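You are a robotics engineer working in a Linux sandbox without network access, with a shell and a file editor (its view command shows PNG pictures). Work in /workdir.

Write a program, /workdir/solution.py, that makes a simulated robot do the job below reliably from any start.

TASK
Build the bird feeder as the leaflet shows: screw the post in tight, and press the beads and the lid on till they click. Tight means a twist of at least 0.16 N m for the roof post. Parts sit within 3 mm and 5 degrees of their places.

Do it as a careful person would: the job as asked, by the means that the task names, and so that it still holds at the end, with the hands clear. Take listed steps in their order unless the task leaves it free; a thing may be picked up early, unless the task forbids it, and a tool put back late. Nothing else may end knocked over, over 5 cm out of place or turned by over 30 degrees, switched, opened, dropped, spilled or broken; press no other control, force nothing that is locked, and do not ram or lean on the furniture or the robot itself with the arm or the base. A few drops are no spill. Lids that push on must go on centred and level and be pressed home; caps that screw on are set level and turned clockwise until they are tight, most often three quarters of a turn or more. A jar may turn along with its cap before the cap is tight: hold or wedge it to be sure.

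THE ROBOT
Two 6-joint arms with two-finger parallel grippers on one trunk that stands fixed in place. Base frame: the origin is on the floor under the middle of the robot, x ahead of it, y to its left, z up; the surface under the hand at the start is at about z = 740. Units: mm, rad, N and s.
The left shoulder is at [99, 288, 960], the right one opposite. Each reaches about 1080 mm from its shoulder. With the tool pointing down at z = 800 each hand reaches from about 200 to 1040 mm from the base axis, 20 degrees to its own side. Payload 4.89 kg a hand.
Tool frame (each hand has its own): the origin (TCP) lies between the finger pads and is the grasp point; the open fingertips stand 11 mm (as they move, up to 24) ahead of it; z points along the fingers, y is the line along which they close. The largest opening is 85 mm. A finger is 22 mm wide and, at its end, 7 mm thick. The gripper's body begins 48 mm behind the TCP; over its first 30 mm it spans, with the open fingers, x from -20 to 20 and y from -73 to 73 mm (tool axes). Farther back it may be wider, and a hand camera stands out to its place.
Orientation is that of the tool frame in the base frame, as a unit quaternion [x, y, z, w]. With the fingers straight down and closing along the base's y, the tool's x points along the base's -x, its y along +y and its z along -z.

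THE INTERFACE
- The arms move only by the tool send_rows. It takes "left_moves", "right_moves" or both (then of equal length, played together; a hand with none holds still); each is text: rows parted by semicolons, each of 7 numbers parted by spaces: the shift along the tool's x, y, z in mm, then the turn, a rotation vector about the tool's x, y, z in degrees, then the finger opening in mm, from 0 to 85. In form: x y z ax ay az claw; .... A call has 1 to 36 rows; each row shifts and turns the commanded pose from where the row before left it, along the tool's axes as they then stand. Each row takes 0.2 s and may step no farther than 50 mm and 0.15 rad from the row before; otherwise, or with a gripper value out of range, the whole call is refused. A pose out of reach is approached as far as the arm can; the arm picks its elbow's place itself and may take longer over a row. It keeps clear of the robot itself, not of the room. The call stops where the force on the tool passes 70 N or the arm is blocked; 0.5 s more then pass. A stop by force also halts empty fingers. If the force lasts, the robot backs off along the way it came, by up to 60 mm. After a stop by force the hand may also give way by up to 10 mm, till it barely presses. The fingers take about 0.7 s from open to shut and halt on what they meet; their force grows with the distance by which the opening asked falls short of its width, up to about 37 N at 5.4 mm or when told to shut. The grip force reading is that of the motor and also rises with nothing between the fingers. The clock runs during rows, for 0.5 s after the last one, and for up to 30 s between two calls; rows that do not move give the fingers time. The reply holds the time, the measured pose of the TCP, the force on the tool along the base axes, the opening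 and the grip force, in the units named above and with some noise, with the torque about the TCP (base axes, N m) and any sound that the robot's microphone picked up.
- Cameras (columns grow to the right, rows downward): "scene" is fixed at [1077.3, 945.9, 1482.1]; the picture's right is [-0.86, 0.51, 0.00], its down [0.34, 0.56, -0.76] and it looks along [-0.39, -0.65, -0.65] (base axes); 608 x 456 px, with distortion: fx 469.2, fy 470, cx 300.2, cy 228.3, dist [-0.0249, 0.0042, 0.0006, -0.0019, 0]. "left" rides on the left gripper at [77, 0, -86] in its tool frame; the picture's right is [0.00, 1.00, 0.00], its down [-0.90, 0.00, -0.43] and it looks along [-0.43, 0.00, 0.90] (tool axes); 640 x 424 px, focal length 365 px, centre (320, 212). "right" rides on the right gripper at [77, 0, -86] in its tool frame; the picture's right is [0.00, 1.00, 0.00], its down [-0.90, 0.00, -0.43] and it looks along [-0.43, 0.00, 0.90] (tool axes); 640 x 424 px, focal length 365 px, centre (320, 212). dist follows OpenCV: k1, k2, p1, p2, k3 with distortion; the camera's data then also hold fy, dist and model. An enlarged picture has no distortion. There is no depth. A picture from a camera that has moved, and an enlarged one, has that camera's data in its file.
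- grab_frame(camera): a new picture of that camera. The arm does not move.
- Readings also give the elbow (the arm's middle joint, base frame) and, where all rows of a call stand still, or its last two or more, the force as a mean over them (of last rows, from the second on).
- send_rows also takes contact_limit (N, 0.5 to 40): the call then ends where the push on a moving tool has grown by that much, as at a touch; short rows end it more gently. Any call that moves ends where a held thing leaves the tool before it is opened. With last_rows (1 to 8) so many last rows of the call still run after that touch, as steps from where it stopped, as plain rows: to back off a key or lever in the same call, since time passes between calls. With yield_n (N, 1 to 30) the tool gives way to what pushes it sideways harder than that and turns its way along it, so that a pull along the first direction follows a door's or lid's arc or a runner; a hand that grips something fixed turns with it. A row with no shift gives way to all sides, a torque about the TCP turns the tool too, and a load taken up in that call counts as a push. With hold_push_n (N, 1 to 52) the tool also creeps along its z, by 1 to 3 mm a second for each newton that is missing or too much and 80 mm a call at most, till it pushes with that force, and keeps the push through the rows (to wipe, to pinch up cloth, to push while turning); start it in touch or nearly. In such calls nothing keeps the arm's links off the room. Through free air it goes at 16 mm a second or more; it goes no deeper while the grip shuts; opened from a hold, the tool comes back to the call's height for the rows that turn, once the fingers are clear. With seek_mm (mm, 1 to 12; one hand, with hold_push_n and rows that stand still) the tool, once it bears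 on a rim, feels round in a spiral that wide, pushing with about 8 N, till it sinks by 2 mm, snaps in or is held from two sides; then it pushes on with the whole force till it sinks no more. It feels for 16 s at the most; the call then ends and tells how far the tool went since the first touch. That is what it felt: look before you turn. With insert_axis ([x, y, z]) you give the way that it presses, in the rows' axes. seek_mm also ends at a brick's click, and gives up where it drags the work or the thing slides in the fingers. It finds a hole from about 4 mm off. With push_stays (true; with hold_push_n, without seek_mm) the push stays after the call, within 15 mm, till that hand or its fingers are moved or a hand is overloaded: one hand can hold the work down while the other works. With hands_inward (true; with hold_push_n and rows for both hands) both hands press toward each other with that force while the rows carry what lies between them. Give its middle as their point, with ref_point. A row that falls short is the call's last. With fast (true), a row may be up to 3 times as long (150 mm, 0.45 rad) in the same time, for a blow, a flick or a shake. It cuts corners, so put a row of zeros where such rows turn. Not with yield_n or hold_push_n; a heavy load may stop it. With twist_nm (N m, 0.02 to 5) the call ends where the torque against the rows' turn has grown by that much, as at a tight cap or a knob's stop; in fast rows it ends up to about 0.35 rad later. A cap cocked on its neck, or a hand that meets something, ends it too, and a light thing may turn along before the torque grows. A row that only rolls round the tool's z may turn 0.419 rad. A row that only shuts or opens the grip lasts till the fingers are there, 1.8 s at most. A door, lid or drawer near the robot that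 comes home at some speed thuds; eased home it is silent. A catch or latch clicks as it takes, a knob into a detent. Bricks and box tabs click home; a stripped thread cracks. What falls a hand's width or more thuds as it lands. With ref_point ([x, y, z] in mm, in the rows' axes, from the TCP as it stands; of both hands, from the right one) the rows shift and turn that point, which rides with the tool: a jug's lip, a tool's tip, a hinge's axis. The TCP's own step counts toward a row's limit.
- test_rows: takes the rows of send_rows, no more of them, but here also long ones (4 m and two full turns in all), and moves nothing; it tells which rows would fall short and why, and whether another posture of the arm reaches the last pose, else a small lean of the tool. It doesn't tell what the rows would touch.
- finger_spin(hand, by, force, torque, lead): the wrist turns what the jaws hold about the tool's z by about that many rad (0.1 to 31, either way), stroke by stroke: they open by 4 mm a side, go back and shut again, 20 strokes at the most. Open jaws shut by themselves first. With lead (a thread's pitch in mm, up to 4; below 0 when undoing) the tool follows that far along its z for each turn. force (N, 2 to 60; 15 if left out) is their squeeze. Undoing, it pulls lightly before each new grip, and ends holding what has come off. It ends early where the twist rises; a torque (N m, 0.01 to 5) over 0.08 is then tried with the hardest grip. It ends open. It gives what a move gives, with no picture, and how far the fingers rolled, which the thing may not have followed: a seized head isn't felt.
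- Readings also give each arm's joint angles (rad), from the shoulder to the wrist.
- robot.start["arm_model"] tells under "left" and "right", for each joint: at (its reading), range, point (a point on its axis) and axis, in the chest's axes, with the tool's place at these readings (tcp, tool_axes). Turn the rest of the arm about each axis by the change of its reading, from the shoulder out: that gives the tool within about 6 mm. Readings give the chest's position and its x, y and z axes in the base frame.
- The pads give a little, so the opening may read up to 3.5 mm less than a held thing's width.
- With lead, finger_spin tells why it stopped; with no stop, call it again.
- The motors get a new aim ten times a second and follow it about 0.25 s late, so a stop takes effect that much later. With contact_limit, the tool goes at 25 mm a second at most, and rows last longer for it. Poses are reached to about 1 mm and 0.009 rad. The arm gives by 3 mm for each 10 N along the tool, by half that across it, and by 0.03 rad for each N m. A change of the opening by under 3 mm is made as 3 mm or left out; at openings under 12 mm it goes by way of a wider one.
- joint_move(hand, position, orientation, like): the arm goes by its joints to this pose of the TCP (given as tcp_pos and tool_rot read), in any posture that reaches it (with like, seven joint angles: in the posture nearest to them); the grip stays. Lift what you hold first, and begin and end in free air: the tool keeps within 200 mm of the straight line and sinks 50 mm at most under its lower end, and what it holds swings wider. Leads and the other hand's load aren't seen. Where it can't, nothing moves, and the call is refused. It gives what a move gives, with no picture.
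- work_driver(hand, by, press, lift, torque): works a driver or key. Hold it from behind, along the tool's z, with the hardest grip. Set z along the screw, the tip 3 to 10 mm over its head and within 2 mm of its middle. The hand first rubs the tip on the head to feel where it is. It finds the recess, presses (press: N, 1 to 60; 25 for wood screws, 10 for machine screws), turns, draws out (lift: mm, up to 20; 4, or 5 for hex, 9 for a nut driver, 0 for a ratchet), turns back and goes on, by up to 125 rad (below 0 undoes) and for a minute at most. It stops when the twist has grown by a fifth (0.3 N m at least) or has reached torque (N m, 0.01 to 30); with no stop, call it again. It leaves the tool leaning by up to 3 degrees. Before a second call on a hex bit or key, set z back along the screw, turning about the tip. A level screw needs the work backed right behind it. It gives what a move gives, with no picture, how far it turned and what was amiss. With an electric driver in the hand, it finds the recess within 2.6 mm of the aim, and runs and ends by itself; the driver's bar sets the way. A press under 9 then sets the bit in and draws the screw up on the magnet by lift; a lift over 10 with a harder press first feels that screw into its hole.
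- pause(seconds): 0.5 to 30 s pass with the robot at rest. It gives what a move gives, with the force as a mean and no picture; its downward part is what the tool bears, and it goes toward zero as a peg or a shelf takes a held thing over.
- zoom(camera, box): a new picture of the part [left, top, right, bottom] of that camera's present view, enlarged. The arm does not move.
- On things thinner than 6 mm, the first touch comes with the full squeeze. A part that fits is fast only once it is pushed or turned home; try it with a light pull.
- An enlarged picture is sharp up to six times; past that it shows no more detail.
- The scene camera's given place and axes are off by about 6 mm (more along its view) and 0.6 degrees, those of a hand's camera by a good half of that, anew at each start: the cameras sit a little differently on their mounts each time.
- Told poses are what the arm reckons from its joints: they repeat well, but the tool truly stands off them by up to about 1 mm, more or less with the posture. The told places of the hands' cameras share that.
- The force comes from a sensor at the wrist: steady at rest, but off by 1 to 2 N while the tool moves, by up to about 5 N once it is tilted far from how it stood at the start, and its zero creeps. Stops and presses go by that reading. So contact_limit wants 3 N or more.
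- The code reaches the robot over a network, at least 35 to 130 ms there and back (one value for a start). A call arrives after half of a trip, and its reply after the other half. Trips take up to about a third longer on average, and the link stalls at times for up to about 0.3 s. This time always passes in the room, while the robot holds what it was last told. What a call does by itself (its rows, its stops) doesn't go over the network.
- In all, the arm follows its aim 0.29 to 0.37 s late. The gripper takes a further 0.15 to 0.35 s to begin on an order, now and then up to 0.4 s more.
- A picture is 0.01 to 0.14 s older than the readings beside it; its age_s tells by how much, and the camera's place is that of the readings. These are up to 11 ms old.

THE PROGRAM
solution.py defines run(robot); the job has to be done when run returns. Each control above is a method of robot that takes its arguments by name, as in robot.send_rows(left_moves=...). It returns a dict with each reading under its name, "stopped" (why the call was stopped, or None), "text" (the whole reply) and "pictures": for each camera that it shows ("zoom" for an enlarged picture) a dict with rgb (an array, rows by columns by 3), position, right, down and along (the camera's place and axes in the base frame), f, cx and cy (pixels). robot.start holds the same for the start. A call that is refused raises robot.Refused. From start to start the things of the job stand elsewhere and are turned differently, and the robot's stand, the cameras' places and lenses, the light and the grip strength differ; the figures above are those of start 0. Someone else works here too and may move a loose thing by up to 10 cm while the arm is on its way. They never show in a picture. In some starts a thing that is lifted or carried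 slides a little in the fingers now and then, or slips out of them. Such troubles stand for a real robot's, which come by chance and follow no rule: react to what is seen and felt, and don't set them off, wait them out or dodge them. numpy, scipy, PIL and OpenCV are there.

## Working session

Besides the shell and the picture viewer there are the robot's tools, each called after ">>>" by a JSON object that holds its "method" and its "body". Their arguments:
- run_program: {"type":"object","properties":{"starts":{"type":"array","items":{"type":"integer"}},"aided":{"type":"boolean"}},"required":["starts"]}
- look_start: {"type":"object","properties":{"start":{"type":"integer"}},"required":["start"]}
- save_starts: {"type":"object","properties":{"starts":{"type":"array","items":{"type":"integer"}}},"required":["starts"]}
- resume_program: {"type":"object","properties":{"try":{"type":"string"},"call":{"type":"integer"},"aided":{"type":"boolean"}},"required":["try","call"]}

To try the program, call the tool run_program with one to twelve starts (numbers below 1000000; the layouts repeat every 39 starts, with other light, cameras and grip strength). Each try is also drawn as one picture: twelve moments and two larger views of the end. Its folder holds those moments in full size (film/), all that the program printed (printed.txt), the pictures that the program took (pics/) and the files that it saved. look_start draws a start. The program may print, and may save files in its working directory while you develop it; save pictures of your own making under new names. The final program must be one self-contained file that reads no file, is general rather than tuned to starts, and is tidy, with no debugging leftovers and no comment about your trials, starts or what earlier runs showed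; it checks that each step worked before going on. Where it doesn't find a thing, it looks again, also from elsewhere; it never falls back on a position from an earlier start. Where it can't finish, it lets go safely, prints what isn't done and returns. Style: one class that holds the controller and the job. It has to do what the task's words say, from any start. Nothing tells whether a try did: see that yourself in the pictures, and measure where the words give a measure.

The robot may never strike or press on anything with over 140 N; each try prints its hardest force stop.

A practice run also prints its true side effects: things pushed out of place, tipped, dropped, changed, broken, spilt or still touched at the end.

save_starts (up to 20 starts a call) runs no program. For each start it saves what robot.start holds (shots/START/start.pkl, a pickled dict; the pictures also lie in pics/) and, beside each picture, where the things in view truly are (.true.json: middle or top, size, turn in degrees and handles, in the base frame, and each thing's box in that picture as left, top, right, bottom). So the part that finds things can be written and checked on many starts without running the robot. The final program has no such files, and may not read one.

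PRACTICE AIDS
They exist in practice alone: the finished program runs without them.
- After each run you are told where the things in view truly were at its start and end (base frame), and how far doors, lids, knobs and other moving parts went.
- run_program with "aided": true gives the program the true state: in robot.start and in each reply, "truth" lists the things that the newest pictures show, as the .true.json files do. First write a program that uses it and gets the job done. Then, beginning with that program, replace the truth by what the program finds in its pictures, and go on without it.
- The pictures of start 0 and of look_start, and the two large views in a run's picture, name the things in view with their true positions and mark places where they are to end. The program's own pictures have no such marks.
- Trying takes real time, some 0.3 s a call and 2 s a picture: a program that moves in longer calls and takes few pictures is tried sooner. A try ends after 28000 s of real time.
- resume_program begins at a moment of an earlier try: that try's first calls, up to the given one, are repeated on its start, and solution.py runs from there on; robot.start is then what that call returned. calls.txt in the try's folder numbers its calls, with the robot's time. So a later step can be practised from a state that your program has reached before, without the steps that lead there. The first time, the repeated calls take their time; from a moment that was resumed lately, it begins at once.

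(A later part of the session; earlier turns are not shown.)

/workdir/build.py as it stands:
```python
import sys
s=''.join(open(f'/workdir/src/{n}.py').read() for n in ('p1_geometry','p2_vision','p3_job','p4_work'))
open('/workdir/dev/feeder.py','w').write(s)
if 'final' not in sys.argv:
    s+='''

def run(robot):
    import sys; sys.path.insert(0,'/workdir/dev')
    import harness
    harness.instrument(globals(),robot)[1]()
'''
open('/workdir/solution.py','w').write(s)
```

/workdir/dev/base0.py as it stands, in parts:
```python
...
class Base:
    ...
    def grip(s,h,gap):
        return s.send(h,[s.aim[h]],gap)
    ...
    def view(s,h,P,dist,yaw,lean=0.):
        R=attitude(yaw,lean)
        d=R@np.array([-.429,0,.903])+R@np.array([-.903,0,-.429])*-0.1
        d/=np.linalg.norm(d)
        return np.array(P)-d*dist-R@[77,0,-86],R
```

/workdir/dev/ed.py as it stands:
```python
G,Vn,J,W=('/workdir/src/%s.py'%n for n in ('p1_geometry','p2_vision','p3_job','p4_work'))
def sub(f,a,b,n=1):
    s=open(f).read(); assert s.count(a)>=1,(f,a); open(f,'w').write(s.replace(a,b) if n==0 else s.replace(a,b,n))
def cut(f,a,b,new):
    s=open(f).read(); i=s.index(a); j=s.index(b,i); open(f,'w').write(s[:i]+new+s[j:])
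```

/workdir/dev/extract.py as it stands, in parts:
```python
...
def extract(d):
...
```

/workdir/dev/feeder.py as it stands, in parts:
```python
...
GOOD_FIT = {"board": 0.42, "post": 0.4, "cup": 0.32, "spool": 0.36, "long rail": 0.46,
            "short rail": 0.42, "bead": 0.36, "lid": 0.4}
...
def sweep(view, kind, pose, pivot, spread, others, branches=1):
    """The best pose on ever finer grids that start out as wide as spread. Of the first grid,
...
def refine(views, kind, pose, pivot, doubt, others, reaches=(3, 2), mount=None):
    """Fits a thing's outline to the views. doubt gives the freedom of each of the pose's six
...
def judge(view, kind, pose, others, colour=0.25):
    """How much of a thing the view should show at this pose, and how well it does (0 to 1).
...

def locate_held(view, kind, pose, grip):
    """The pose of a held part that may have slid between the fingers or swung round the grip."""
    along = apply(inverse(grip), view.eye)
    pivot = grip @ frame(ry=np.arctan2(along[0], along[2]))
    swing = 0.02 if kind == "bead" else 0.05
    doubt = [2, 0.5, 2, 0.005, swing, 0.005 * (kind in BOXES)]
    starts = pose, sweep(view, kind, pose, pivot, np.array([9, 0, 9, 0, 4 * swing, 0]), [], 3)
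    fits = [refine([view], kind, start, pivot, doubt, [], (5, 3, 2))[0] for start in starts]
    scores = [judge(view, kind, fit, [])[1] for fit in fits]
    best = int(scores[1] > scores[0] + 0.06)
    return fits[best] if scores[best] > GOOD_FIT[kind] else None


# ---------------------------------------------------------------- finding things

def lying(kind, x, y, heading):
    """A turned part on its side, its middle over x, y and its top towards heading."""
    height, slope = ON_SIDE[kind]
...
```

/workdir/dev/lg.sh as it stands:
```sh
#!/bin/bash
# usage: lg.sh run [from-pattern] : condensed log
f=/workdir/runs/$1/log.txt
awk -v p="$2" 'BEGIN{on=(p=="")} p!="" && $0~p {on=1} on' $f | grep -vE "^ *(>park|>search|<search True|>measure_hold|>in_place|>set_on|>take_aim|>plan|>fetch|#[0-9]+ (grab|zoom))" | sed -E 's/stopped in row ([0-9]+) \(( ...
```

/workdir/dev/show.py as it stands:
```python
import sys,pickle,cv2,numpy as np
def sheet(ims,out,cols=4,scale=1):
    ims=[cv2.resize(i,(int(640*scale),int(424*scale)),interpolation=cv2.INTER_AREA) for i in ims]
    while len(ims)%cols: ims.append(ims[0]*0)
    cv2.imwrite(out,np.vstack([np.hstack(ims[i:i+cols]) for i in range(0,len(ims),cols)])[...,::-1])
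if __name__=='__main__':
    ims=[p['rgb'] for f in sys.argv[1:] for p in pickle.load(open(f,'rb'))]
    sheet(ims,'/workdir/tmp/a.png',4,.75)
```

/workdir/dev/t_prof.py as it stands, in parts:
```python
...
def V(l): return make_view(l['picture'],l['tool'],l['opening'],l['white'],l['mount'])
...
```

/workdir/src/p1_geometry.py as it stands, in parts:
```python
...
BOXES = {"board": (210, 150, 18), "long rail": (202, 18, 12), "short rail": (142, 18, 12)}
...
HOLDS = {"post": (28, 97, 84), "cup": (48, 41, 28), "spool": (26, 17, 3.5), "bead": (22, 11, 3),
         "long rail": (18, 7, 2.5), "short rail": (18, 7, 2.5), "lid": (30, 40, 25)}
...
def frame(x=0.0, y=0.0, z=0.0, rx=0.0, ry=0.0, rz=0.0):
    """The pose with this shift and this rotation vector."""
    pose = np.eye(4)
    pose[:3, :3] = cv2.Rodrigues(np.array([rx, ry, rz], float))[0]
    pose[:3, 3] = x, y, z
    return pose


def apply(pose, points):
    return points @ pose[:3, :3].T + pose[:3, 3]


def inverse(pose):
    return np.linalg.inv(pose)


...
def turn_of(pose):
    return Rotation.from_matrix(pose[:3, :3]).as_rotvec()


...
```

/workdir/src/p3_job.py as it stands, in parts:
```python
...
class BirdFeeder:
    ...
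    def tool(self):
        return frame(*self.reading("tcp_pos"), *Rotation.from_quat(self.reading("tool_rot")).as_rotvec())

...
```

View /workdir/tmp/a.png

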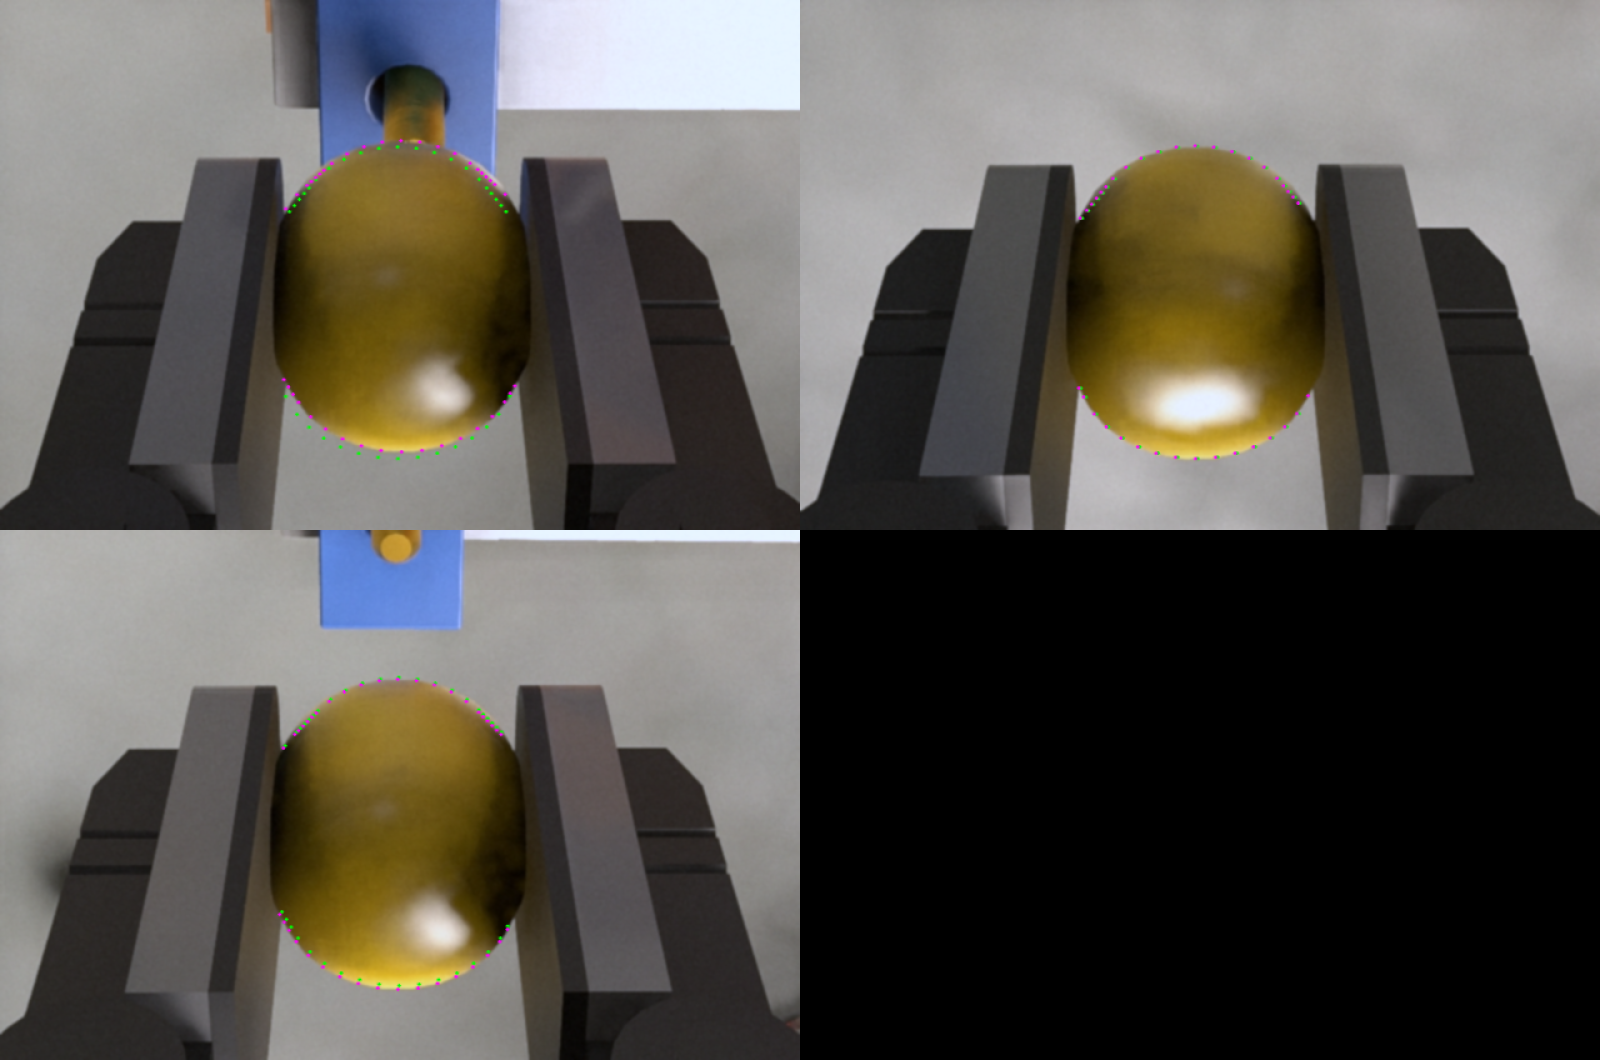

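```bash
cd /workdir/dev && python3 - <<'E'
from ed import *
cut(Vn,"def locate_held(","# ---------------------------------------------------------------- finding",'''def locate_held(view, kind, pose, grip):
    """The pose of a held part that may have slid between the fingers or swung round the grip.
    One picture tells little of depth, so that changes only where the part is seen to have slid."""
    along = apply(inverse(grip), view.eye)
    pivot = grip @ frame(ry=np.arctan2(along[0], along[2]))
    swing = 0.05 * (kind != "bead")
    doubt = np.array([2, 0.5, 2, 0.005, swing, 0.005 * (kind in BOXES)])
    swept = sweep(view, kind, pose, pivot, np.array([9, 0, 9, 0, 4 * swing, 0]), [], 3)
    fits = [refine([view], kind, start, pivot, doubt * [1, 1, deep, 1, 1, 1], [], (5, 3, 2))[0]
            for start, deep in ((pose, 0), (pose, 1), (swept, 1))]
    slid = abs(apply(inverse(pivot) @ fits[0] @ inverse(pose), grip[:3, 3])[0]) > 0.9
    scores = np.array([judge(view, kind, fit, [])[1] for fit in fits])
    best = np.argmax(scores + [-0.1 if slid else 0.2, 0.06, 0])
    return fits[best] if scores[best] > GOOD_FIT[kind] else None


''')
E
cd .. && python3 build.py && cd dev && cat > t_held2.py <<'E'
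from t_prof import *
for d in sys.argv[1:]:
    L=extract(d); out=[]
    for i,l in enumerate(L):
        if l['by']!='measure_hold' or L[i-1]['before']['held']: continue
        kind,ih=l['before']['held']; v=V(l); tool=l['tool']
        p=locate_held(v,kind,tool@ih,tool@frame(z=apply(ih,np.array([0,0,HOLDS[kind][1]]))[2]))
        if p is None: print(d,l['n'],kind,None); continue
        r=inverse(tool)@p
        print(d,l['n'],kind,(r[:3,3]-ih[:3,3]).round(1),np.degrees(turn_of(r@inverse(ih))).round(1),'%.2f'%judge(v,kind,p,[])[1])
E
python3 t_held2.py 018_start2 018_start0 018_start8
```

```text
018_start2 32 post [ 0.8 -0.2  0. ] [0.1 0.4 0.1] 0.51
018_start2 96 cup [0.  0.2 0.4] [-0.1 -0.5 -0.1] 0.68
018_start2 110 cup [ 0.4 -0.5  0.4] [ 0.2 -0.1  0.1] 0.72
018_start2 126 spool [-0.2  0.2 -0.1] [ 0.1 -0.2  0.1] 0.76
018_start2 139 spool [ 0.2 -0.   0.2] [-0.  -0.3 -0. ] 0.78
018_start2 152 spool [ 3.1 -0.4  0.3] [0.  0.3 0. ] 0.69
018_start2 168 spool [-0.2 -0.2 -0.1] [ 0.  -0.4  0. ] 0.74
018_start2 181 long rail [0.3 0.6 0.8] [-0.   0.9 -0.2] 0.78
018_start2 196 long rail [0.2 0.3 0.6] [ 0.  -0.6 -0. ] 0.80
018_start2 210 short rail [ 0.1 -0.2  0.2] [-0.   0.5 -0.3] 0.71
018_start2 223 short rail [0.4 0.  0.4] [-0.   0.4 -0.2] 0.74
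018_start2 237 bead [0.2 0.  0.2] [-0. -0. -0.] 0.50
018_start2 270 bead [-0.  -0.1 -0. ] [ 0. -0.  0.] 0.75
018_start2 304 bead [-0.2 -0.2 -2.7] [ 0. -0.  0.] 0.60
018_start2 340 bead [-0.6 -0.2 -1.6] [-0.  0. -0.] 0.57
018_start2 374 bead [-2.2  0.2  1.1] [-0. -0. -0.] 0.54
018_start2 407 bead [-0.2 -0.2 -0.2] [-0.  0. -0.] 0.65
018_start2 441 bead [ 0.2 -0.   0.1] [-0. -0. -0.] 0.46
018_start2 474 bead [-0.  -0.1 -0. ] [ 0. -0.  0.] 0.70
018_start2 507 bead [ 0.2 -0.2  0.1] [-0. -0. -0.] 0.69
018_start2 543 bead [ 0.2 -0.3  0.2] [-0.  0. -0.] 0.71
018_start2 577 bead [-0.  -0.1 -0. ] [-0. -0. -0.] 0.70
018_start2 610 bead [ 0.2 -0.1  0.2] [-0.  0. -0.] 0.57
018_start0 38 post [ 0.4 -0.7  1.6] [-0.  -0.3 -0. ] 0.62
018_start0 54 post [-0.5  0.1 -0. ] [-0.2 -0.2 -0.2] 0.63
018_start0 118 cup [0.5 0.1 0. ] [-0.1  0.4 -0.1] 0.69
018_start0 134 cup [ 1.  -0.1  0.5] [-0.   0.2 -0. ] 0.73
018_start0 147 spool [-0.   0.5 -0. ] [0. 0. 0.] 0.66
018_start0 162 spool [0.4 0.2 0.4] [ 0.  -0.2  0. ] 0.82
018_start0 176 spool [ 2.3 -0.5  0.5] [-0.1  0.1 -0.1] 0.69
018_start0 189 spool [0.1 0.3 0.1] [-0. -0. -0.] 0.69
018_start0 202 long rail [ 0.3 -0.   0.8] [ 0.  -0.7 -0.1] 0.80
018_start0 228 long rail [ 0.2 -0.7  0.2] [-0.  -0.1 -0.2] 0.89
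018_start0 245 short rail [0.7 0.6 0.6] [ 0.   0.4 -0.1] 0.74
018_start0 260 short rail [0.6 0.3 0.5] [-0.   0.1 -0.1] 0.78
018_start0 278 bead [0.4 0.2 0.3] [ 0. -0.  0.] 0.65
018_start0 311 bead [ 0.3  0.2 -2.2] [-0. -0. -0.] 0.66
018_start0 347 bead [0.2 0.2 0.2] [0. 0. 0.] 0.72
018_start0 391 bead None
018_start0 424 bead None
018_start0 460 bead [0.3 0.1 0.2] [-0.  0. -0.] 0.52
018_start0 494 bead [-0. -0. -0.] [-0. -0. -0.] 0.48
018_start0 527 bead None
018_start0 560 bead [ 0.1  0.1 -2.4] [ 0. -0.  0.] 0.66
018_start0 593 bead [0.1 0.  0.1] [0. 0. 0.] 0.55
018_start0 629 bead [0.2 0.1 0.1] [ 0. -0.  0.] 0.68
Stopped: a bead is not to be seen. Not fitted: bead, lid.
018_start8 36 post [0.8 0.1 1.1] [-0.2  0.2 -0.2] 0.69
018_start8 101 cup [-0.2  0.5  0.3] [ 0.1 -0.5  0.1] 0.63
018_start8 117 cup [ 0.8 -0.1  0.9] [0. 0. 0.] 0.73
018_start8 130 spool [0.2 0.6 0.1] [0.  0.2 0. ] 0.60
018_start8 143 spool [-5.   0.3  0.8] [-0.1 -5.  -0.1] 0.74
018_start8 157 spool [0.9 0.2 0.7] [-0.   0.4 -0. ] 0.76
018_start8 170 spool [0.2 0.2 0.2] [ 0.  -0.3  0. ] 0.72
018_start8 183 long rail [-1.3 -0.   0.7] [ 0.  -0.5  0.2] 0.83
018_start8 200 long rail [-0.   0.3  0.2] [ 0.  -0.3  0. ] 0.88
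018_start8 225 short rail [0.  0.5 3.2] [0.  2.2 0. ] 0.75
018_start8 241 short rail [-0.1  0.2  0.1] [0.  1.  0.1] 0.67
018_start8 255 bead [0.1 0.2 0.1] [ 0. -0.  0.] 0.62
018_start8 283 bead [0.4 0.2 0.3] [0. 0. 0.] 0.66
018_start8 316 bead [-0.1  0.4 -0.1] [0. 0. 0.] 0.67
018_start8 349 bead [ 0.3 -0.1  0.2] [ 0. -0.  0.] 0.40
018_start8 382 bead [-0.4  0.  -2.4] [0. 0. 0.] 0.47
018_start8 416 bead [0.2 0.2 0.2] [0. 0. 0.] 0.44
018_start8 449 bead [0.6 0.4 0.4] [0. 0. 0.] 0.72
018_start8 482 bead [0.3 0.2 0.2] [ 0. -0.  0.] 0.70
018_start8 515 bead [0.2 0.3 0.2] [0. 0. 0.] 0.67
```

>>> {"method": "resume_program", "body": {"try": "018_start2", "call": 230}}

```text
start 2: the program ran to its end; ended at 1041 s after 254 calls; force stops 0; side effects: none; picture: runs/019_start2/film.png
truly, at the start (base frame, mm): feeder board middle [657.0, 93.0, 780.0], turned -52.0 degrees; seed cup middle [723.0, 384.0, 763.0], turned 130.0 degrees; seed cup middle [889.0, 561.0, 763.0], turned 123.0 degrees; thread spool middle [718.0, 215.0, 754.0], turned 52.0 degrees; thread spool middle [563.0, 308.0, 754.0], turned -107.0 degrees; thread spool middle [453.0, 147.0, 754.0], turned 29.0 degrees; thread spool middle [565.0, -118.0, 754.0], turned -138.0 degrees; long rail middle [582.0, -4.0, 746.0], turned -46.0 degrees; long rail middle [500.0, 21.0, 746.0], turned 138.0 degrees; short rail middle [465.0, -60.0, 746.0], turned -6.0 degrees; short rail middle [581.0, -200.0, 746.0], turned -46.0 degrees; roof post middle [667.0, 258.0, 807.0], turned -111.0 degrees; wooden bead middle [802.0, 218.0, 751.0], turned 168.0 degrees; wooden bead middle [764.0, 298.0, 751.0], turned 54.0 degrees; wooden bead middle [373.0, 91.0, 751.0], turned -139.0 degrees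; wooden bead middle [310.0, 2.0, 751.0], turned 110.0 degrees
truly, at the end (base frame, mm): feeder board middle [655.0, 95.0, 780.0], turned -52.0 degrees; seed cup middle [626.0, 132.0, 774.0], turned 97.0 degrees; seed cup middle [684.0, 58.0, 774.0], turned -157.0 degrees; thread spool middle [559.0, 129.0, 772.0], turned 61.0 degrees; thread spool middle [647.0, 195.0, 772.0], turned -59.0 degrees; thread spool middle [750.0, 62.0, 772.0], turned 68.0 degrees; thread spool middle [663.0, -7.0, 772.0], turned -91.0 degrees; long rail middle [611.0, 62.0, 792.0], turned -53.0 degrees; long rail middle [699.0, 128.0, 792.0], turned 128.0 degrees; short rail middle [603.0, 162.0, 804.0], turned 37.0 degrees; short rail middle [706.0, 27.0, 804.0], turned 37.0 degrees; roof post middle [655.0, 95.0, 826.0], turned -126.0 degrees; wooden bead middle [646.0, 196.0, 821.0], turned -155.0 degrees; wooden bead middle [559.0, 129.0, 821.0], turned 92.0 degrees; wooden bead middle [663.0, -6.0, 821.0], turned -71.0 degrees; pot lid middle [655.0, 95.0, 907.0], turned 82.0 degrees
The bird feeder is built.
```

```bash
cd /workdir && dev/lg.sh 019_start2 | head -150
```

```text
>do_step post
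<do_step None 
>do_step cup
<do_step None 
>do_step spool
<do_step None 
>do_step long rail
<do_step None 
>do_step short rail
<do_step None 
>do_step bead
 >mount_part bead<801.6 217.8 740.0 y0.0 t0.0>
   <plan [<801.6 217.8 740.0 y0.0 t0.0>,<-0.0 0.0 27.0 y0.0 t0.0>] 
   #1 l t580 n12  p[802.1, 217.1, 821.2] F[0.1, 0.3, -0.1] T0.0 o31.6 
   #3 l t584 n11 {'contact_limit': 6} p[802.5, 218.0, 767.3] F[-0.2, -0.3, 0.3] T0.01 o31.6 
   #4 l t586 n1  p[802.4, 218.0, 767.3] F[0.2, -0.2, -0.1] T0.02 o21.2 
   #5 l t587 n4  p[802.1, 218.1, 822.3] F[0.3, 0.0, -1.2] T0.0 o21.2 
  <fetch True 
    #6 l t591 n13  p[646.1, 195.6, 929.2] F[0.5, -0.1, -0.6] T0.01 o21.2 
    <measure_hold True bead d[0.13, -0.07, 0.1] rot[-0.0, -0.0, -0.0]
   <take_aim True board<654.9 95.1 740.0 y-232.1 t0.0>
   #9 l t594 n8  p[646.2, 196.2, 850.2] F[-0.2, -0.1, -0.4] T0.02 o21.2 
   #10 l t598 n16 {'contact_limit': 4} p[646.3, 195.9, 838.7] F[-0.2, -0.2, 0.8] T0.0 o21.2 STOP16 touch
  <set_on <85.0 -55.0 70.0 y-90.0 t0.0> 
  #11 l t600 n1  p[646.3, 195.9, 838.7] F[0.0, -0.2, -0.3] T0.0 o32.4 
  #12 l t601 n4  p[646.1, 196.2, 893.0] F[0.1, -0.4, -0.9] T-0.01 o32.4 
  <in_place True board<655.0 95.0 740.0 y-232.3 t0.0>
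  >press_home bead<646.5 195.9 810.0 y37.7 t0.0>
   #14 l t605 n13  p[646.3, 196.2, 888.0] F[-0.1, -0.1, -0.6] T0.01 o32.4 
   #15 l t607 n1  p[646.4, 196.2, 888.0] F[-0.2, 0.0, -0.6] T0.0 o0.0 
   #17 l t609 n6  p[646.2, 195.1, 862.0] F[-0.1, -0.2, -0.5] T0.02 o0.0 
   #18 l t611 n5  p[646.9, 196.3, 861.4] F[0.0, 0.1, -0.3] T0.0 o0.0 
   #19 l t613 n5  p[646.2, 195.6, 862.2] F[-0.4, -0.1, -0.6] T0.02 o0.0 
   #20 l t614 n5  p[646.6, 195.5, 861.4] F[0.5, -0.2, -0.3] T0.0 o0.0 
   #21 l t619 n19 {'contact_limit': 24} p[647.4, 195.3, 856.1] F[0.0, -0.1, 1.6] T0.0 o0.0 heard: snap | STOP18 touch
   #22 l t620 n3  p[646.7, 195.2, 890.4] F[-0.1, -0.5, -1.1] T0.0 o0.0 
  <press_home True 
 <mount_part True 
 >mount_part bead<763.3 298.1 740.0 y0.0 t0.0>
   <plan [<763.3 298.1 740.0 y0.0 t0.0>,<-0.0 0.0 27.0 y0.0 t0.0>] 
   #23 l t624 n10  p[764.1, 298.2, 822.1] F[-0.2, 0.2, -0.5] T0.01 o32.0 
   #25 l t628 n12 {'contact_limit': 6} p[763.1, 298.2, 766.3] F[-0.2, -0.4, -0.4] T0.0 o32.0 
   #26 l t629 n1  p[763.1, 298.2, 766.4] F[-0.2, -0.1, -0.3] T0.01 o21.6 
   #27 l t631 n4  p[763.4, 298.4, 821.7] F[0.1, -0.2, -1.2] T-0.02 o21.6 
  <fetch True 
    #28 l t635 n16  p[558.1, 128.4, 857.8] F[-0.6, 0.2, -0.7] T-0.01 o21.6 
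    <measure_hold True bead d[0.25, -0.14, 0.2] rot[0.0, 0.0, 0.0]
   <take_aim True board<654.5 95.4 740.0 y-232.1 t0.0>
   #31 l t638 n5  p[559.1, 129.1, 849.1] F[-0.3, -0.3, 0.1] T0.02 o21.6 
   #32 l t639 n5  p[558.3, 128.7, 849.9] F[-0.2, 0.0, -0.4] T-0.01 o21.6 
   #33 l t641 n5  p[558.6, 128.6, 849.6] F[0.1, -0.6, -0.6] T0.01 o21.6 
   #34 l t644 n17 {'contact_limit': 4} p[558.9, 128.4, 838.2] F[0.2, -0.3, -0.2] T0.02 o21.6 STOP15 touch
  <set_on <85.0 55.0 70.0 y-90.0 t0.0> 
  #35 l t646 n1  p[558.9, 128.4, 838.2] F[0.1, -0.2, -0.4] T0.03 o31.6 
  #36 l t647 n4  p[558.6, 128.3, 892.6] F[0.2, 0.5, -1.0] T-0.01 o31.6 
  <in_place True board<654.5 95.5 740.0 y-232.2 t0.0>
  >press_home bead<559.0 128.9 810.0 y37.8 t0.0>
   #38 l t652 n13  p[559.4, 129.5, 887.7] F[-0.1, 0.0, -0.5] T0.02 o31.6 
   #39 l t653 n1  p[559.4, 129.5, 887.7] F[-0.3, -0.1, -0.4] T0.01 o0.0 
   #41 l t656 n6  p[559.1, 128.5, 862.5] F[0.1, -0.3, -0.5] T0.02 o0.0 
   #42 l t660 n19 {'contact_limit': 24} p[559.7, 128.2, 856.2] F[-0.6, 0.0, 1.6] T0.02 o0.0 heard: snap | STOP18 touch
   #43 l t661 n3  p[559.6, 128.4, 890.8] F[-0.1, -0.2, -1.2] T-0.02 o0.0 
  <press_home True 
 <mount_part True 
 >mount_part bead<373.4 91.3 740.0 y0.0 t0.0>
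   <plan [<373.4 91.3 740.0 y-30.0 t0.0>,<-0.0 0.0 27.0 y0.0 t0.0>] 
   #44 l t665 n11  p[372.5, 91.8, 821.3] F[0.1, -0.4, -0.3] T0.01 o32.0 
   #46 l t669 n11 {'contact_limit': 6} p[373.0, 91.7, 766.6] F[-0.2, -0.1, -0.2] T0.01 o32.0 
   #47 l t670 n1  p[373.0, 91.7, 766.7] F[0.0, 0.0, -0.3] T0.02 o21.2 
   #48 l t672 n4  p[373.1, 91.7, 821.9] F[0.1, -0.6, -0.9] T-0.01 o21.2 
  <fetch True 
    #49 l t676 n17  p[749.9, 61.3, 929.6] F[-0.2, -0.1, -0.3] T0.02 o21.2 
    <measure_hold True bead d[-0.11, -0.43, -0.09] rot[0.0, 0.0, 0.0]
   <take_aim True board<655.2 94.4 740.0 y-232.0 t0.0>
   #52 l t680 n8  p[750.8, 61.2, 850.2] F[-0.1, -0.5, -0.2] T-0.01 o21.2 
   #53 l t681 n5  p[750.9, 62.1, 849.1] F[0.0, -0.1, 0.1] T0.01 o21.2 
   #54 l t683 n5  p[750.0, 61.6, 849.5] F[-0.4, -0.4, -0.2] T0.0 o21.2 
   #55 l t685 n5  p[751.2, 61.5, 849.6] F[-0.2, -0.3, -0.3] T0.01 o21.2 
   #56 l t687 n16 {'contact_limit': 4} p[750.6, 61.3, 844.3] F[-0.4, -0.3, -0.5] T0.02 o21.2 STOP8 touch
   #57 l t688 n2  p[750.7, 61.6, 855.6] F[0.1, -0.2, -1.3] T0.01 o21.2 
    #58 l t690 n7  p[751.1, 61.4, 928.5] F[-0.1, -0.4, -0.8] T0.0 o21.2 
    <measure_hold True bead d[0.08, 0.19, 0.06] rot[0.0, -0.0, 0.0]
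   <take_aim True board<654.9 94.8 740.0 y-232.0 t0.0>
   #61 l t694 n7  p[750.3, 61.9, 849.0] F[0.3, 0.1, -0.4] T0.03 o21.2 
   #62 l t696 n16 {'contact_limit': 4} p[750.2, 61.5, 844.8] F[0.2, -0.1, -1.2] T0.01 o21.2 STOP8 touch
   #63 l t697 n2  p[750.4, 61.9, 854.5] F[-0.3, -0.1, -1.2] T-0.01 o21.2 
   #64 l t699 n5  p[751.4, 62.7, 849.0] F[-0.2, 0.0, -0.3] T0.02 o21.2 
   #65 l t701 n16 {'contact_limit': 4} p[751.4, 62.8, 846.7] F[-0.2, -0.3, 0.7] T0.01 o21.2 STOP7 touch
   #66 l t702 n2  p[751.6, 62.7, 854.5] F[0.1, -0.1, -0.9] T0.02 o21.2 
   #67 l t703 n4  p[749.3, 61.6, 849.3] F[-0.1, 0.0, -0.4] T0.02 o21.2 
   #68 l t705 n4  p[749.5, 60.4, 849.9] F[0.0, -0.2, -0.2] T0.02 o21.2 
   #69 l t706 n4  p[749.4, 61.6, 849.8] F[-0.1, -0.2, -0.3] T0.03 o21.2 
   #70 l t708 n4  p[749.3, 60.7, 849.5] F[-0.5, 0.2, -0.6] T0.02 o21.2 
   #71 l t710 n16 {'contact_limit': 4} p[749.4, 61.1, 844.3] F[1.0, 0.9, -0.8] T0.0 o21.2 STOP8 touch
   #72 l t711 n2  p[748.5, 61.2, 855.0] F[0.2, -0.2, -1.3] T0.01 o21.2 
   #73 l t713 n5  p[750.2, 62.3, 849.4] F[-0.3, -0.1, -0.5] T0.01 o21.2 
   #74 l t715 n5  p[749.5, 63.1, 850.2] F[0.3, 0.0, -0.2] T0.02 o21.2 
   #75 l t717 n17 {'contact_limit': 4} p[749.6, 63.2, 846.6] F[0.2, 0.2, 0.4] T0.01 o21.2 STOP7 touch
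   #76 l t718 n2  p[749.4, 63.2, 854.6] F[0.0, 0.0, -1.0] T-0.01 o21.2 
   #77 l t719 n4  p[751.5, 60.5, 849.7] F[-0.1, -0.4, -0.7] T0.01 o21.2 
   #78 l t721 n4  p[751.7, 61.2, 849.7] F[0.4, -0.3, -0.2] T0.01 o21.2 
   #79 l t722 n4  p[751.3, 61.1, 849.2] F[0.2, -0.3, -0.6] T0.01 o21.2 
   #80 l t724 n16 {'contact_limit': 4} p[750.7, 61.1, 845.2] F[-1.0, -0.6, 0.3] T0.02 o21.2 STOP7 touch
   #81 l t725 n2  p[750.9, 61.2, 854.9] F[0.0, -0.3, -1.2] T0.01 o21.2 
    #82 l t728 n7  p[751.3, 61.2, 928.6] F[-0.1, -0.2, -0.9] T0.01 o21.2 
    <measure_hold True bead d[0.14, 0.18, 0.11] rot[0.0, 0.0, 0.0]
   <take_aim True board<654.8 94.8 740.0 y-232.1 t0.0>
   #85 l t731 n7  p[749.9, 62.2, 848.9] F[0.2, -0.2, -0.6] T0.02 o21.2 
   #86 l t733 n4  p[751.2, 61.2, 849.9] F[0.1, -0.1, -0.5] T0.02 o21.2 
   #87 l t734 n4  p[750.7, 62.2, 849.8] F[-0.1, -0.2, -0.5] T0.01 o21.2 
   #88 l t736 n4  p[750.6, 62.2, 850.2] F[0.1, -0.4, -0.3] T-0.01 o21.2 
   #89 l t738 n17 {'contact_limit': 4} p[750.3, 61.8, 844.5] F[-0.4, -1.4, -0.9] T0.03 o21.2 STOP8 touch
   #90 l t739 n2  p[750.6, 61.9, 855.4] F[0.1, -0.3, -1.0] T0.0 o21.2 
   #91 l t740 n4  p[753.0, 63.2, 849.4] F[-0.3, -0.5, -0.1] T0.01 o21.2 
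   #92 l t743 n16 {'contact_limit': 4} p[752.9, 63.2, 846.4] F[0.1, -0.5, 0.5] T0.02 o21.2 STOP7 touch
   #93 l t744 n2  p[752.7, 63.2, 854.7] F[-0.1, -0.2, -1.2] T-0.01 o21.2 
   #94 l t745 n4  p[748.4, 59.9, 849.8] F[0.2, -0.2, -0.3] T0.02 o21.2 
   #95 l t747 n17 {'contact_limit': 4} p[748.6, 60.1, 846.8] F[0.0, 0.0, 0.7] T0.01 o21.2 STOP7 touch
   #96 l t748 n2  p[748.5, 60.2, 854.5] F[0.3, 0.4, -1.1] T0.0 o21.2 
  <set_on None 
 <mount_part False 
 >put_away
  >set_down [8]
   #97 l t752 n12  p[699.5, 290.2, 820.7] F[0.2, 0.0, -0.4] T0.02 o21.2 
   <measure_hold True bead d[-0.03, 0.08, -0.02] rot[0.0, 0.0, 0.0]
   #100 l t754 n6  p[700.6, 291.6, 772.6] F[-0.1, -0.3, -0.3] T0.01 o21.2 
   #101 l t756 n4  p[700.5, 291.6, 772.8] F[0.8, -0.4, 0.0] T0.02 o21.2 
   #102 l t757 n4  p[701.2, 290.6, 772.8] F[0.0, -0.3, -0.5] T0.02 o21.2 
   #103 l t759 n4  p[701.1, 290.6, 772.7] F[-0.1, -0.1, -0.5] T0.02 o21.2 
   #104 l t761 n16 {'contact_limit': 3} p[700.4, 290.5, 766.6] F[0.0, -0.5, -0.1] T0.02 o21.2 STOP10 touch
   #105 l t763 n1  p[700.4, 290.5, 766.7] F[-0.4, -0.6, -0.4] T0.02 o32.0 
   #106 l t764 n5  p[700.6, 290.6, 841.8] F[0.0, 0.2, -0.7] T0.0 o32.0 
  <set_down True 
 <put_away None 
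 >mount_part bead<310.6 1.7 740.0 y0.0 t0.0>
   <plan [<310.6 1.7 740.0 y-45.0 t0.0>,<-0.0 0.0 27.0 y0.0 t0.0>] 
   #108 l t770 n20  p[310.8, 1.6, 823.3] F[0.3, 0.3, -0.1] T0.01 o32.0 
   #110 l t774 n12 {'contact_limit': 6} p[310.1, 2.1, 767.2] F[-0.2, -0.5, -0.1] T0.02 o32.0 
   #111 l t776 n1  p[310.0, 2.1, 767.2] F[-0.2, -0.4, -0.3] T0.03 o21.6 
   #112 l t777 n4  p[310.4, 2.6, 822.3] F[0.3, -0.3, -1.1] T0.01 o21.6 
  <fetch True 
    #113 l t782 n19  p[751.8, 61.3, 928.7] F[-0.2, -0.1, -0.9] T0.02 o21.6 
    <measure_hold True bead d[-0.23, -0.13, -0.18] rot[-0.0, -0.0, -0.0]
   <take_aim True board<655.0 94.6 740.0 y-232.1 t0.0>
   #116 l t786 n8  p[750.7, 61.2, 849.5] F[0.4, -0.4, -0.6] T0.03 o21.6 
   #117 l t788 n16 {'contact_limit': 4} p[750.4, 61.1, 844.7] F[0.1, -0.2, -0.4] T0.02 o21.6 STOP8 touch
   #118 l t789 n2  p[750.6, 61.2, 855.8] F[0.4, 0.1, -1.2] T-0.01 o21.6 
    #119 l t791 n7  p[750.7, 61.9, 928.9] F[0.0, 0.1, -1.0] T0.01 o21.6 
    <measure_hold True bead d[0.17, -0.01, 0.13] rot[-0.0, -0.0, -0.0]
   <take_aim True board<654.9 94.3 740.0 y-232.0 t0.0>
```

View /workdir/runs/019_start2/film.png

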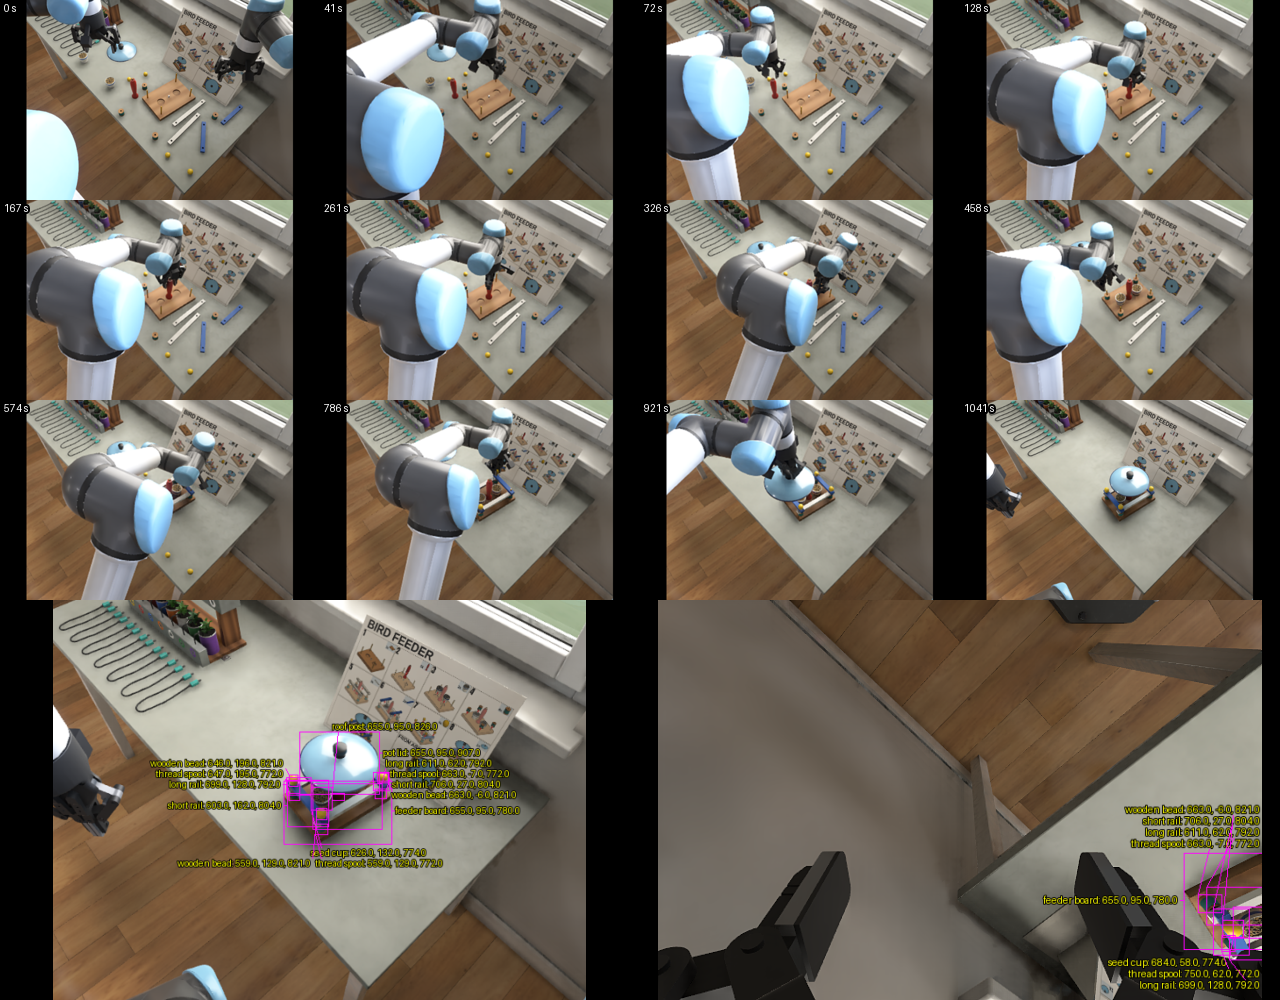

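```bash
cd /workdir && dev/lg.sh 019_start2 | sed -n '150,400p' | grep -vE " n[2-7]  p" 
```

```text
   <take_aim True board<654.9 94.3 740.0 y-232.0 t0.0>
   #125 l t800 n16 {'contact_limit': 4} p[750.1, 61.8, 844.4] F[0.3, -0.3, -0.5] T0.02 o21.6 STOP8 touch
   #130 l t807 n16 {'contact_limit': 4} p[751.6, 62.7, 846.9] F[0.4, -0.4, 0.4] T0.02 o21.6 STOP7 touch
   #133 l t813 n16 {'contact_limit': 4} p[749.7, 61.1, 838.8] F[-0.1, -0.4, 0.5] T0.02 o21.6 STOP14 touch
  <set_on <-85.0 -55.0 70.0 y-90.0 t0.0> 
  #134 l t815 n1  p[749.7, 61.1, 838.8] F[0.4, -0.3, -0.2] T0.02 o32.0 
  <in_place True board<655.0 94.4 740.0 y-232.0 t0.0>
  >press_home bead<750.7 61.3 810.0 y38.0 t0.0>
   #137 l t821 n13  p[750.5, 61.8, 888.0] F[0.4, -0.3, 0.1] T0.0 o32.0 
   #138 l t822 n1  p[750.5, 61.8, 888.0] F[0.8, -0.2, -0.2] T0.0 o0.0 
   #141 l t830 n19 {'contact_limit': 24} p[751.0, 60.5, 856.0] F[-2.6, 1.4, 22.5] T0.01 o0.0 heard: snap
  <press_home True 
 <mount_part True 
 >mount_part bead<700.2 288.8 740.0 y0.0 t0.0>
   <plan [<700.2 288.8 740.0 y0.0 t0.0>,<-0.0 0.0 27.0 y0.0 t0.0>] 
   #143 l t835 n12  p[699.9, 289.3, 822.7] F[0.1, -0.1, -0.3] T0.02 o32.0 
   #145 l t839 n12 {'contact_limit': 6} p[701.0, 290.8, 766.8] F[0.1, -0.4, 0.0] T0.03 o32.0 
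   #146 l t841 n1  p[700.9, 290.8, 766.8] F[-0.2, 0.1, 0.0] T0.03 o21.2 
  <fetch True 
    #148 l t847 n18  p[664.9, -6.3, 859.3] F[-0.2, 0.5, -0.6] T0.0 o21.2 
    <measure_hold True bead d[0.21, -0.28, 0.16] rot[-0.0, -0.0, -0.0]
   <take_aim True board<654.4 94.7 740.0 y-232.2 t0.0>
   #155 l t858 n17 {'contact_limit': 4} p[663.5, -5.7, 838.5] F[0.1, -0.2, 1.1] T0.01 o21.2 STOP16 touch
  <set_on <-85.0 55.0 70.0 y-90.0 t0.0> 
  #156 l t859 n1  p[663.5, -5.7, 838.5] F[0.6, -0.4, -0.1] T0.02 o32.0 
  <in_place True board<654.7 94.8 740.0 y-232.2 t0.0>
  >press_home bead<663.4 -6.1 810.0 y37.8 t0.0>
   #159 l t866 n15  p[663.2, -5.7, 887.9] F[0.0, -0.2, -0.2] T0.0 o32.0 
   #160 l t867 n1  p[663.2, -5.7, 887.9] F[-0.2, -0.1, -0.1] T0.01 o0.0 
   #166 l t880 n19 {'contact_limit': 24} p[663.3, -6.4, 856.0] F[0.5, -0.3, 1.6] T0.01 o0.0 heard: snap | STOP19 touch
  <press_home True 
 <mount_part True 
<do_step None 
>do_step lid
 >mount_part lid<979.1 370.3 740.0 y0.0 t0.0>
   <plan [<979.1 370.3 740.0 y0.0 t0.0>,<-1.8 0.0 50.0 y0.0 t10.0>] 
   #168 l t886 n19  p[977.4, 370.2, 844.6] F[0.2, -0.1, -0.4] T0.01 o40.0 
   #170 l t891 n11 {'contact_limit': 6} p[977.4, 369.2, 789.9] F[0.2, -0.5, -0.2] T0.02 o40.0 
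   #171 l t892 n1  p[977.4, 369.3, 790.0] F[0.3, 0.0, -0.5] T-0.02 o29.6 
  <fetch True 
    #173 l t895 n21  p[886.9, 373.6, 927.2] F[0.4, 0.1, -1.1] T-0.01 o0.0 STOP4 the held thing left the tool; the commanded pose is now the measured o
    >lose_held
     >forget lid<889.3 373.4 877.3 y-0.2 t0.2>
    <lose_held None 
   <take_aim False board<654.4 94.8 740.0 y-232.2 t0.0>
  <set_on None 
 <mount_part False 
 >put_away
 <put_away None 
  >overlook [889.26, 373.41, 740.0] 0 480
   #174 l t899 n12  p[736.4, 381.6, 1083.1] F[0.0, 0.0, -0.2] T0.01 o0.0 
   >add lid <938.9 367.1 740.0 y0.0 t0.0> 1.39 view
 >mount_part lid<938.9 367.1 740.0 y0.0 t0.0>
   <plan [<938.9 367.1 740.0 y0.0 t0.0>,<-1.8 0.0 50.0 y0.0 t10.0>] 
   #176 l t905 n17  p[937.7, 366.7, 845.0] F[0.5, -0.5, 0.4] T0.03 o40.0 
   #178 l t909 n12 {'contact_limit': 6} p[937.2, 366.7, 790.0] F[-0.4, 0.0, 0.0] T0.01 o40.0 
   #179 l t910 n1  p[937.1, 366.7, 790.1] F[-0.3, 0.2, 0.1] T-0.04 o29.6 
  <fetch True 
    #181 l t917 n20  p[653.0, 96.5, 955.7] F[-0.4, 0.1, -1.3] T0.0 o29.6 
    <measure_hold True lid d[0.22, 0.22, 0.0] rot[-0.0, 0.3, -0.0]
    >overlook [656.09, 94.8, 740.0]
     #184 l t921 n12  p[522.2, 167.7, 1083.4] F[-0.1, -0.1, -1.0] T0.0 o29.6 
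    #186 l t925 n12  p[654.2, 95.4, 955.2] F[-0.6, 0.0, -1.2] T0.02 o29.6 
    <measure_hold True lid d[0.26, -0.04, 0.46] rot[0.0, -0.4, 0.0]
    >overlook [656.09, 94.8, 740.0]
     #189 l t929 n12  p[522.1, 168.4, 1082.1] F[0.1, -0.4, -1.3] T0.01 o29.6 
    #191 l t933 n12  p[654.9, 94.4, 955.6] F[0.2, 0.0, -1.3] T0.0 o29.6 
    <measure_hold True lid d[-0.04, 0.1, 0.14] rot[0.0, -0.2, 0.0]
    >overlook [656.09, 94.8, 740.0]
     #194 l t937 n12  p[521.9, 168.2, 1081.5] F[0.0, -0.3, -1.6] T-0.01 o29.6 
    #196 l t940 n12  p[655.3, 94.7, 956.2] F[-0.3, -0.3, -1.3] T0.01 o29.6 
    <measure_hold True lid d[0.11, -0.13, -0.25] rot[0.0, 0.5, 0.0]
    >overlook [656.09, 94.8, 740.0]
     #199 l t944 n12  p[521.9, 168.5, 1082.8] F[0.3, -0.6, -1.5] T0.02 o29.6 
   <take_aim False board<656.1 94.8 740.0 y-232.2 t0.0>
  <set_on None 
 <mount_part False 
 >put_away
  >set_down [8]
   #201 l t949 n18  p[778.9, 311.1, 845.8] F[0.4, -0.1, -1.1] T0.01 o29.6 
   <measure_hold True lid d[-0.03, -0.26, 0.06] rot[0.1, -0.1, 0.1]
   #208 l t959 n15 {'contact_limit': 3} p[779.6, 310.7, 790.6] F[0.2, -0.8, 0.6] T0.03 o29.6 STOP10 touch
   #209 l t960 n1  p[779.6, 310.7, 790.6] F[-0.2, -0.6, -0.2] T0.03 o40.4 
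  <set_down True 
 <put_away None 
 >mount_part lid<780.8 310.5 740.0 y0.0 t0.0>
   <plan [<780.8 310.5 740.0 y0.0 t0.0>,<-0.0 0.0 48.4 y0.0 t0.0>] 
   #214 l t969 n12 {'contact_limit': 6} p[781.4, 310.7, 788.3] F[0.0, -0.6, 0.2] T0.01 o40.4 
   #215 l t970 n1  p[781.4, 310.7, 788.3] F[-0.5, -0.6, 0.5] T0.03 o29.6 
  <fetch True 
    #217 l t975 n11  p[727.4, 270.7, 977.9] F[0.0, 0.0, -1.6] T-0.01 o29.6 
    <measure_hold True lid d[0.03, 0.36, -0.19] rot[-0.1, 0.4, -0.1]
    #220 l t979 n10  p[656.0, 94.7, 953.6] F[0.0, -0.5, -1.2] T0.02 o29.6 
   <take_aim True board<656.1 94.8 740.0 y-232.1 t0.0>
   #225 l t988 n16 {'contact_limit': 4} p[655.2, 94.8, 940.0] F[-0.1, 0.1, -1.8] T0.0 o29.6 STOP8 touch
    #227 l t992 n10  p[727.4, 270.6, 978.3] F[-0.1, -0.8, -1.5] T0.01 o29.6 
    <measure_hold True lid d[0.39, -0.17, 0.34] rot[0.0, -0.0, 0.0]
    #230 l t996 n10  p[655.3, 94.7, 953.6] F[-0.4, -0.1, -1.6] T0.01 o29.6 
   <take_aim True board<655.8 94.8 740.0 y-232.1 t0.0>
   #234 l t1003 n16 {'contact_limit': 4} p[655.9, 94.9, 938.8] F[-2.8, -0.5, -2.0] T0.02 o29.6 STOP9 touch
   #238 l t1009 n16 {'contact_limit': 4} p[657.3, 93.8, 941.3] F[-0.3, -0.3, 0.1] T0.02 o29.6 STOP5 touch
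   #244 l t1020 n16 {'contact_limit': 4} p[654.8, 95.3, 932.7] F[-0.3, -0.4, 0.7] T0.02 o29.6 STOP15 touch
  <set_on <0.0 0.0 143.0 y-150.0 t0.0> 
  #245 l t1021 n1  p[654.8, 95.4, 932.7] F[-0.2, 0.0, -0.1] T0.01 o40.4 
  <in_place True board<654.9 94.2 740.0 y-232.3 t0.0>
  >press_home lid<654.9 94.2 883.0 y-22.3 t0.0>
   #249 l t1027 n1  p[654.5, 94.4, 986.5] F[-0.6, -0.4, -0.5] T0.0 o0.0 
   #252 l t1034 n19 {'contact_limit': 24} p[655.7, 94.1, 954.9] F[-3.4, -0.8, 22.5] T0.03 o0.0 heard: snap
  <press_home True 
 <mount_part True 
<do_step None 
 #254 l t1041 n23  p[340.0, 421.2, 1118.3] F[0.0, -0.4, -0.5] T0.0 o0.0 
END cpu 40
```

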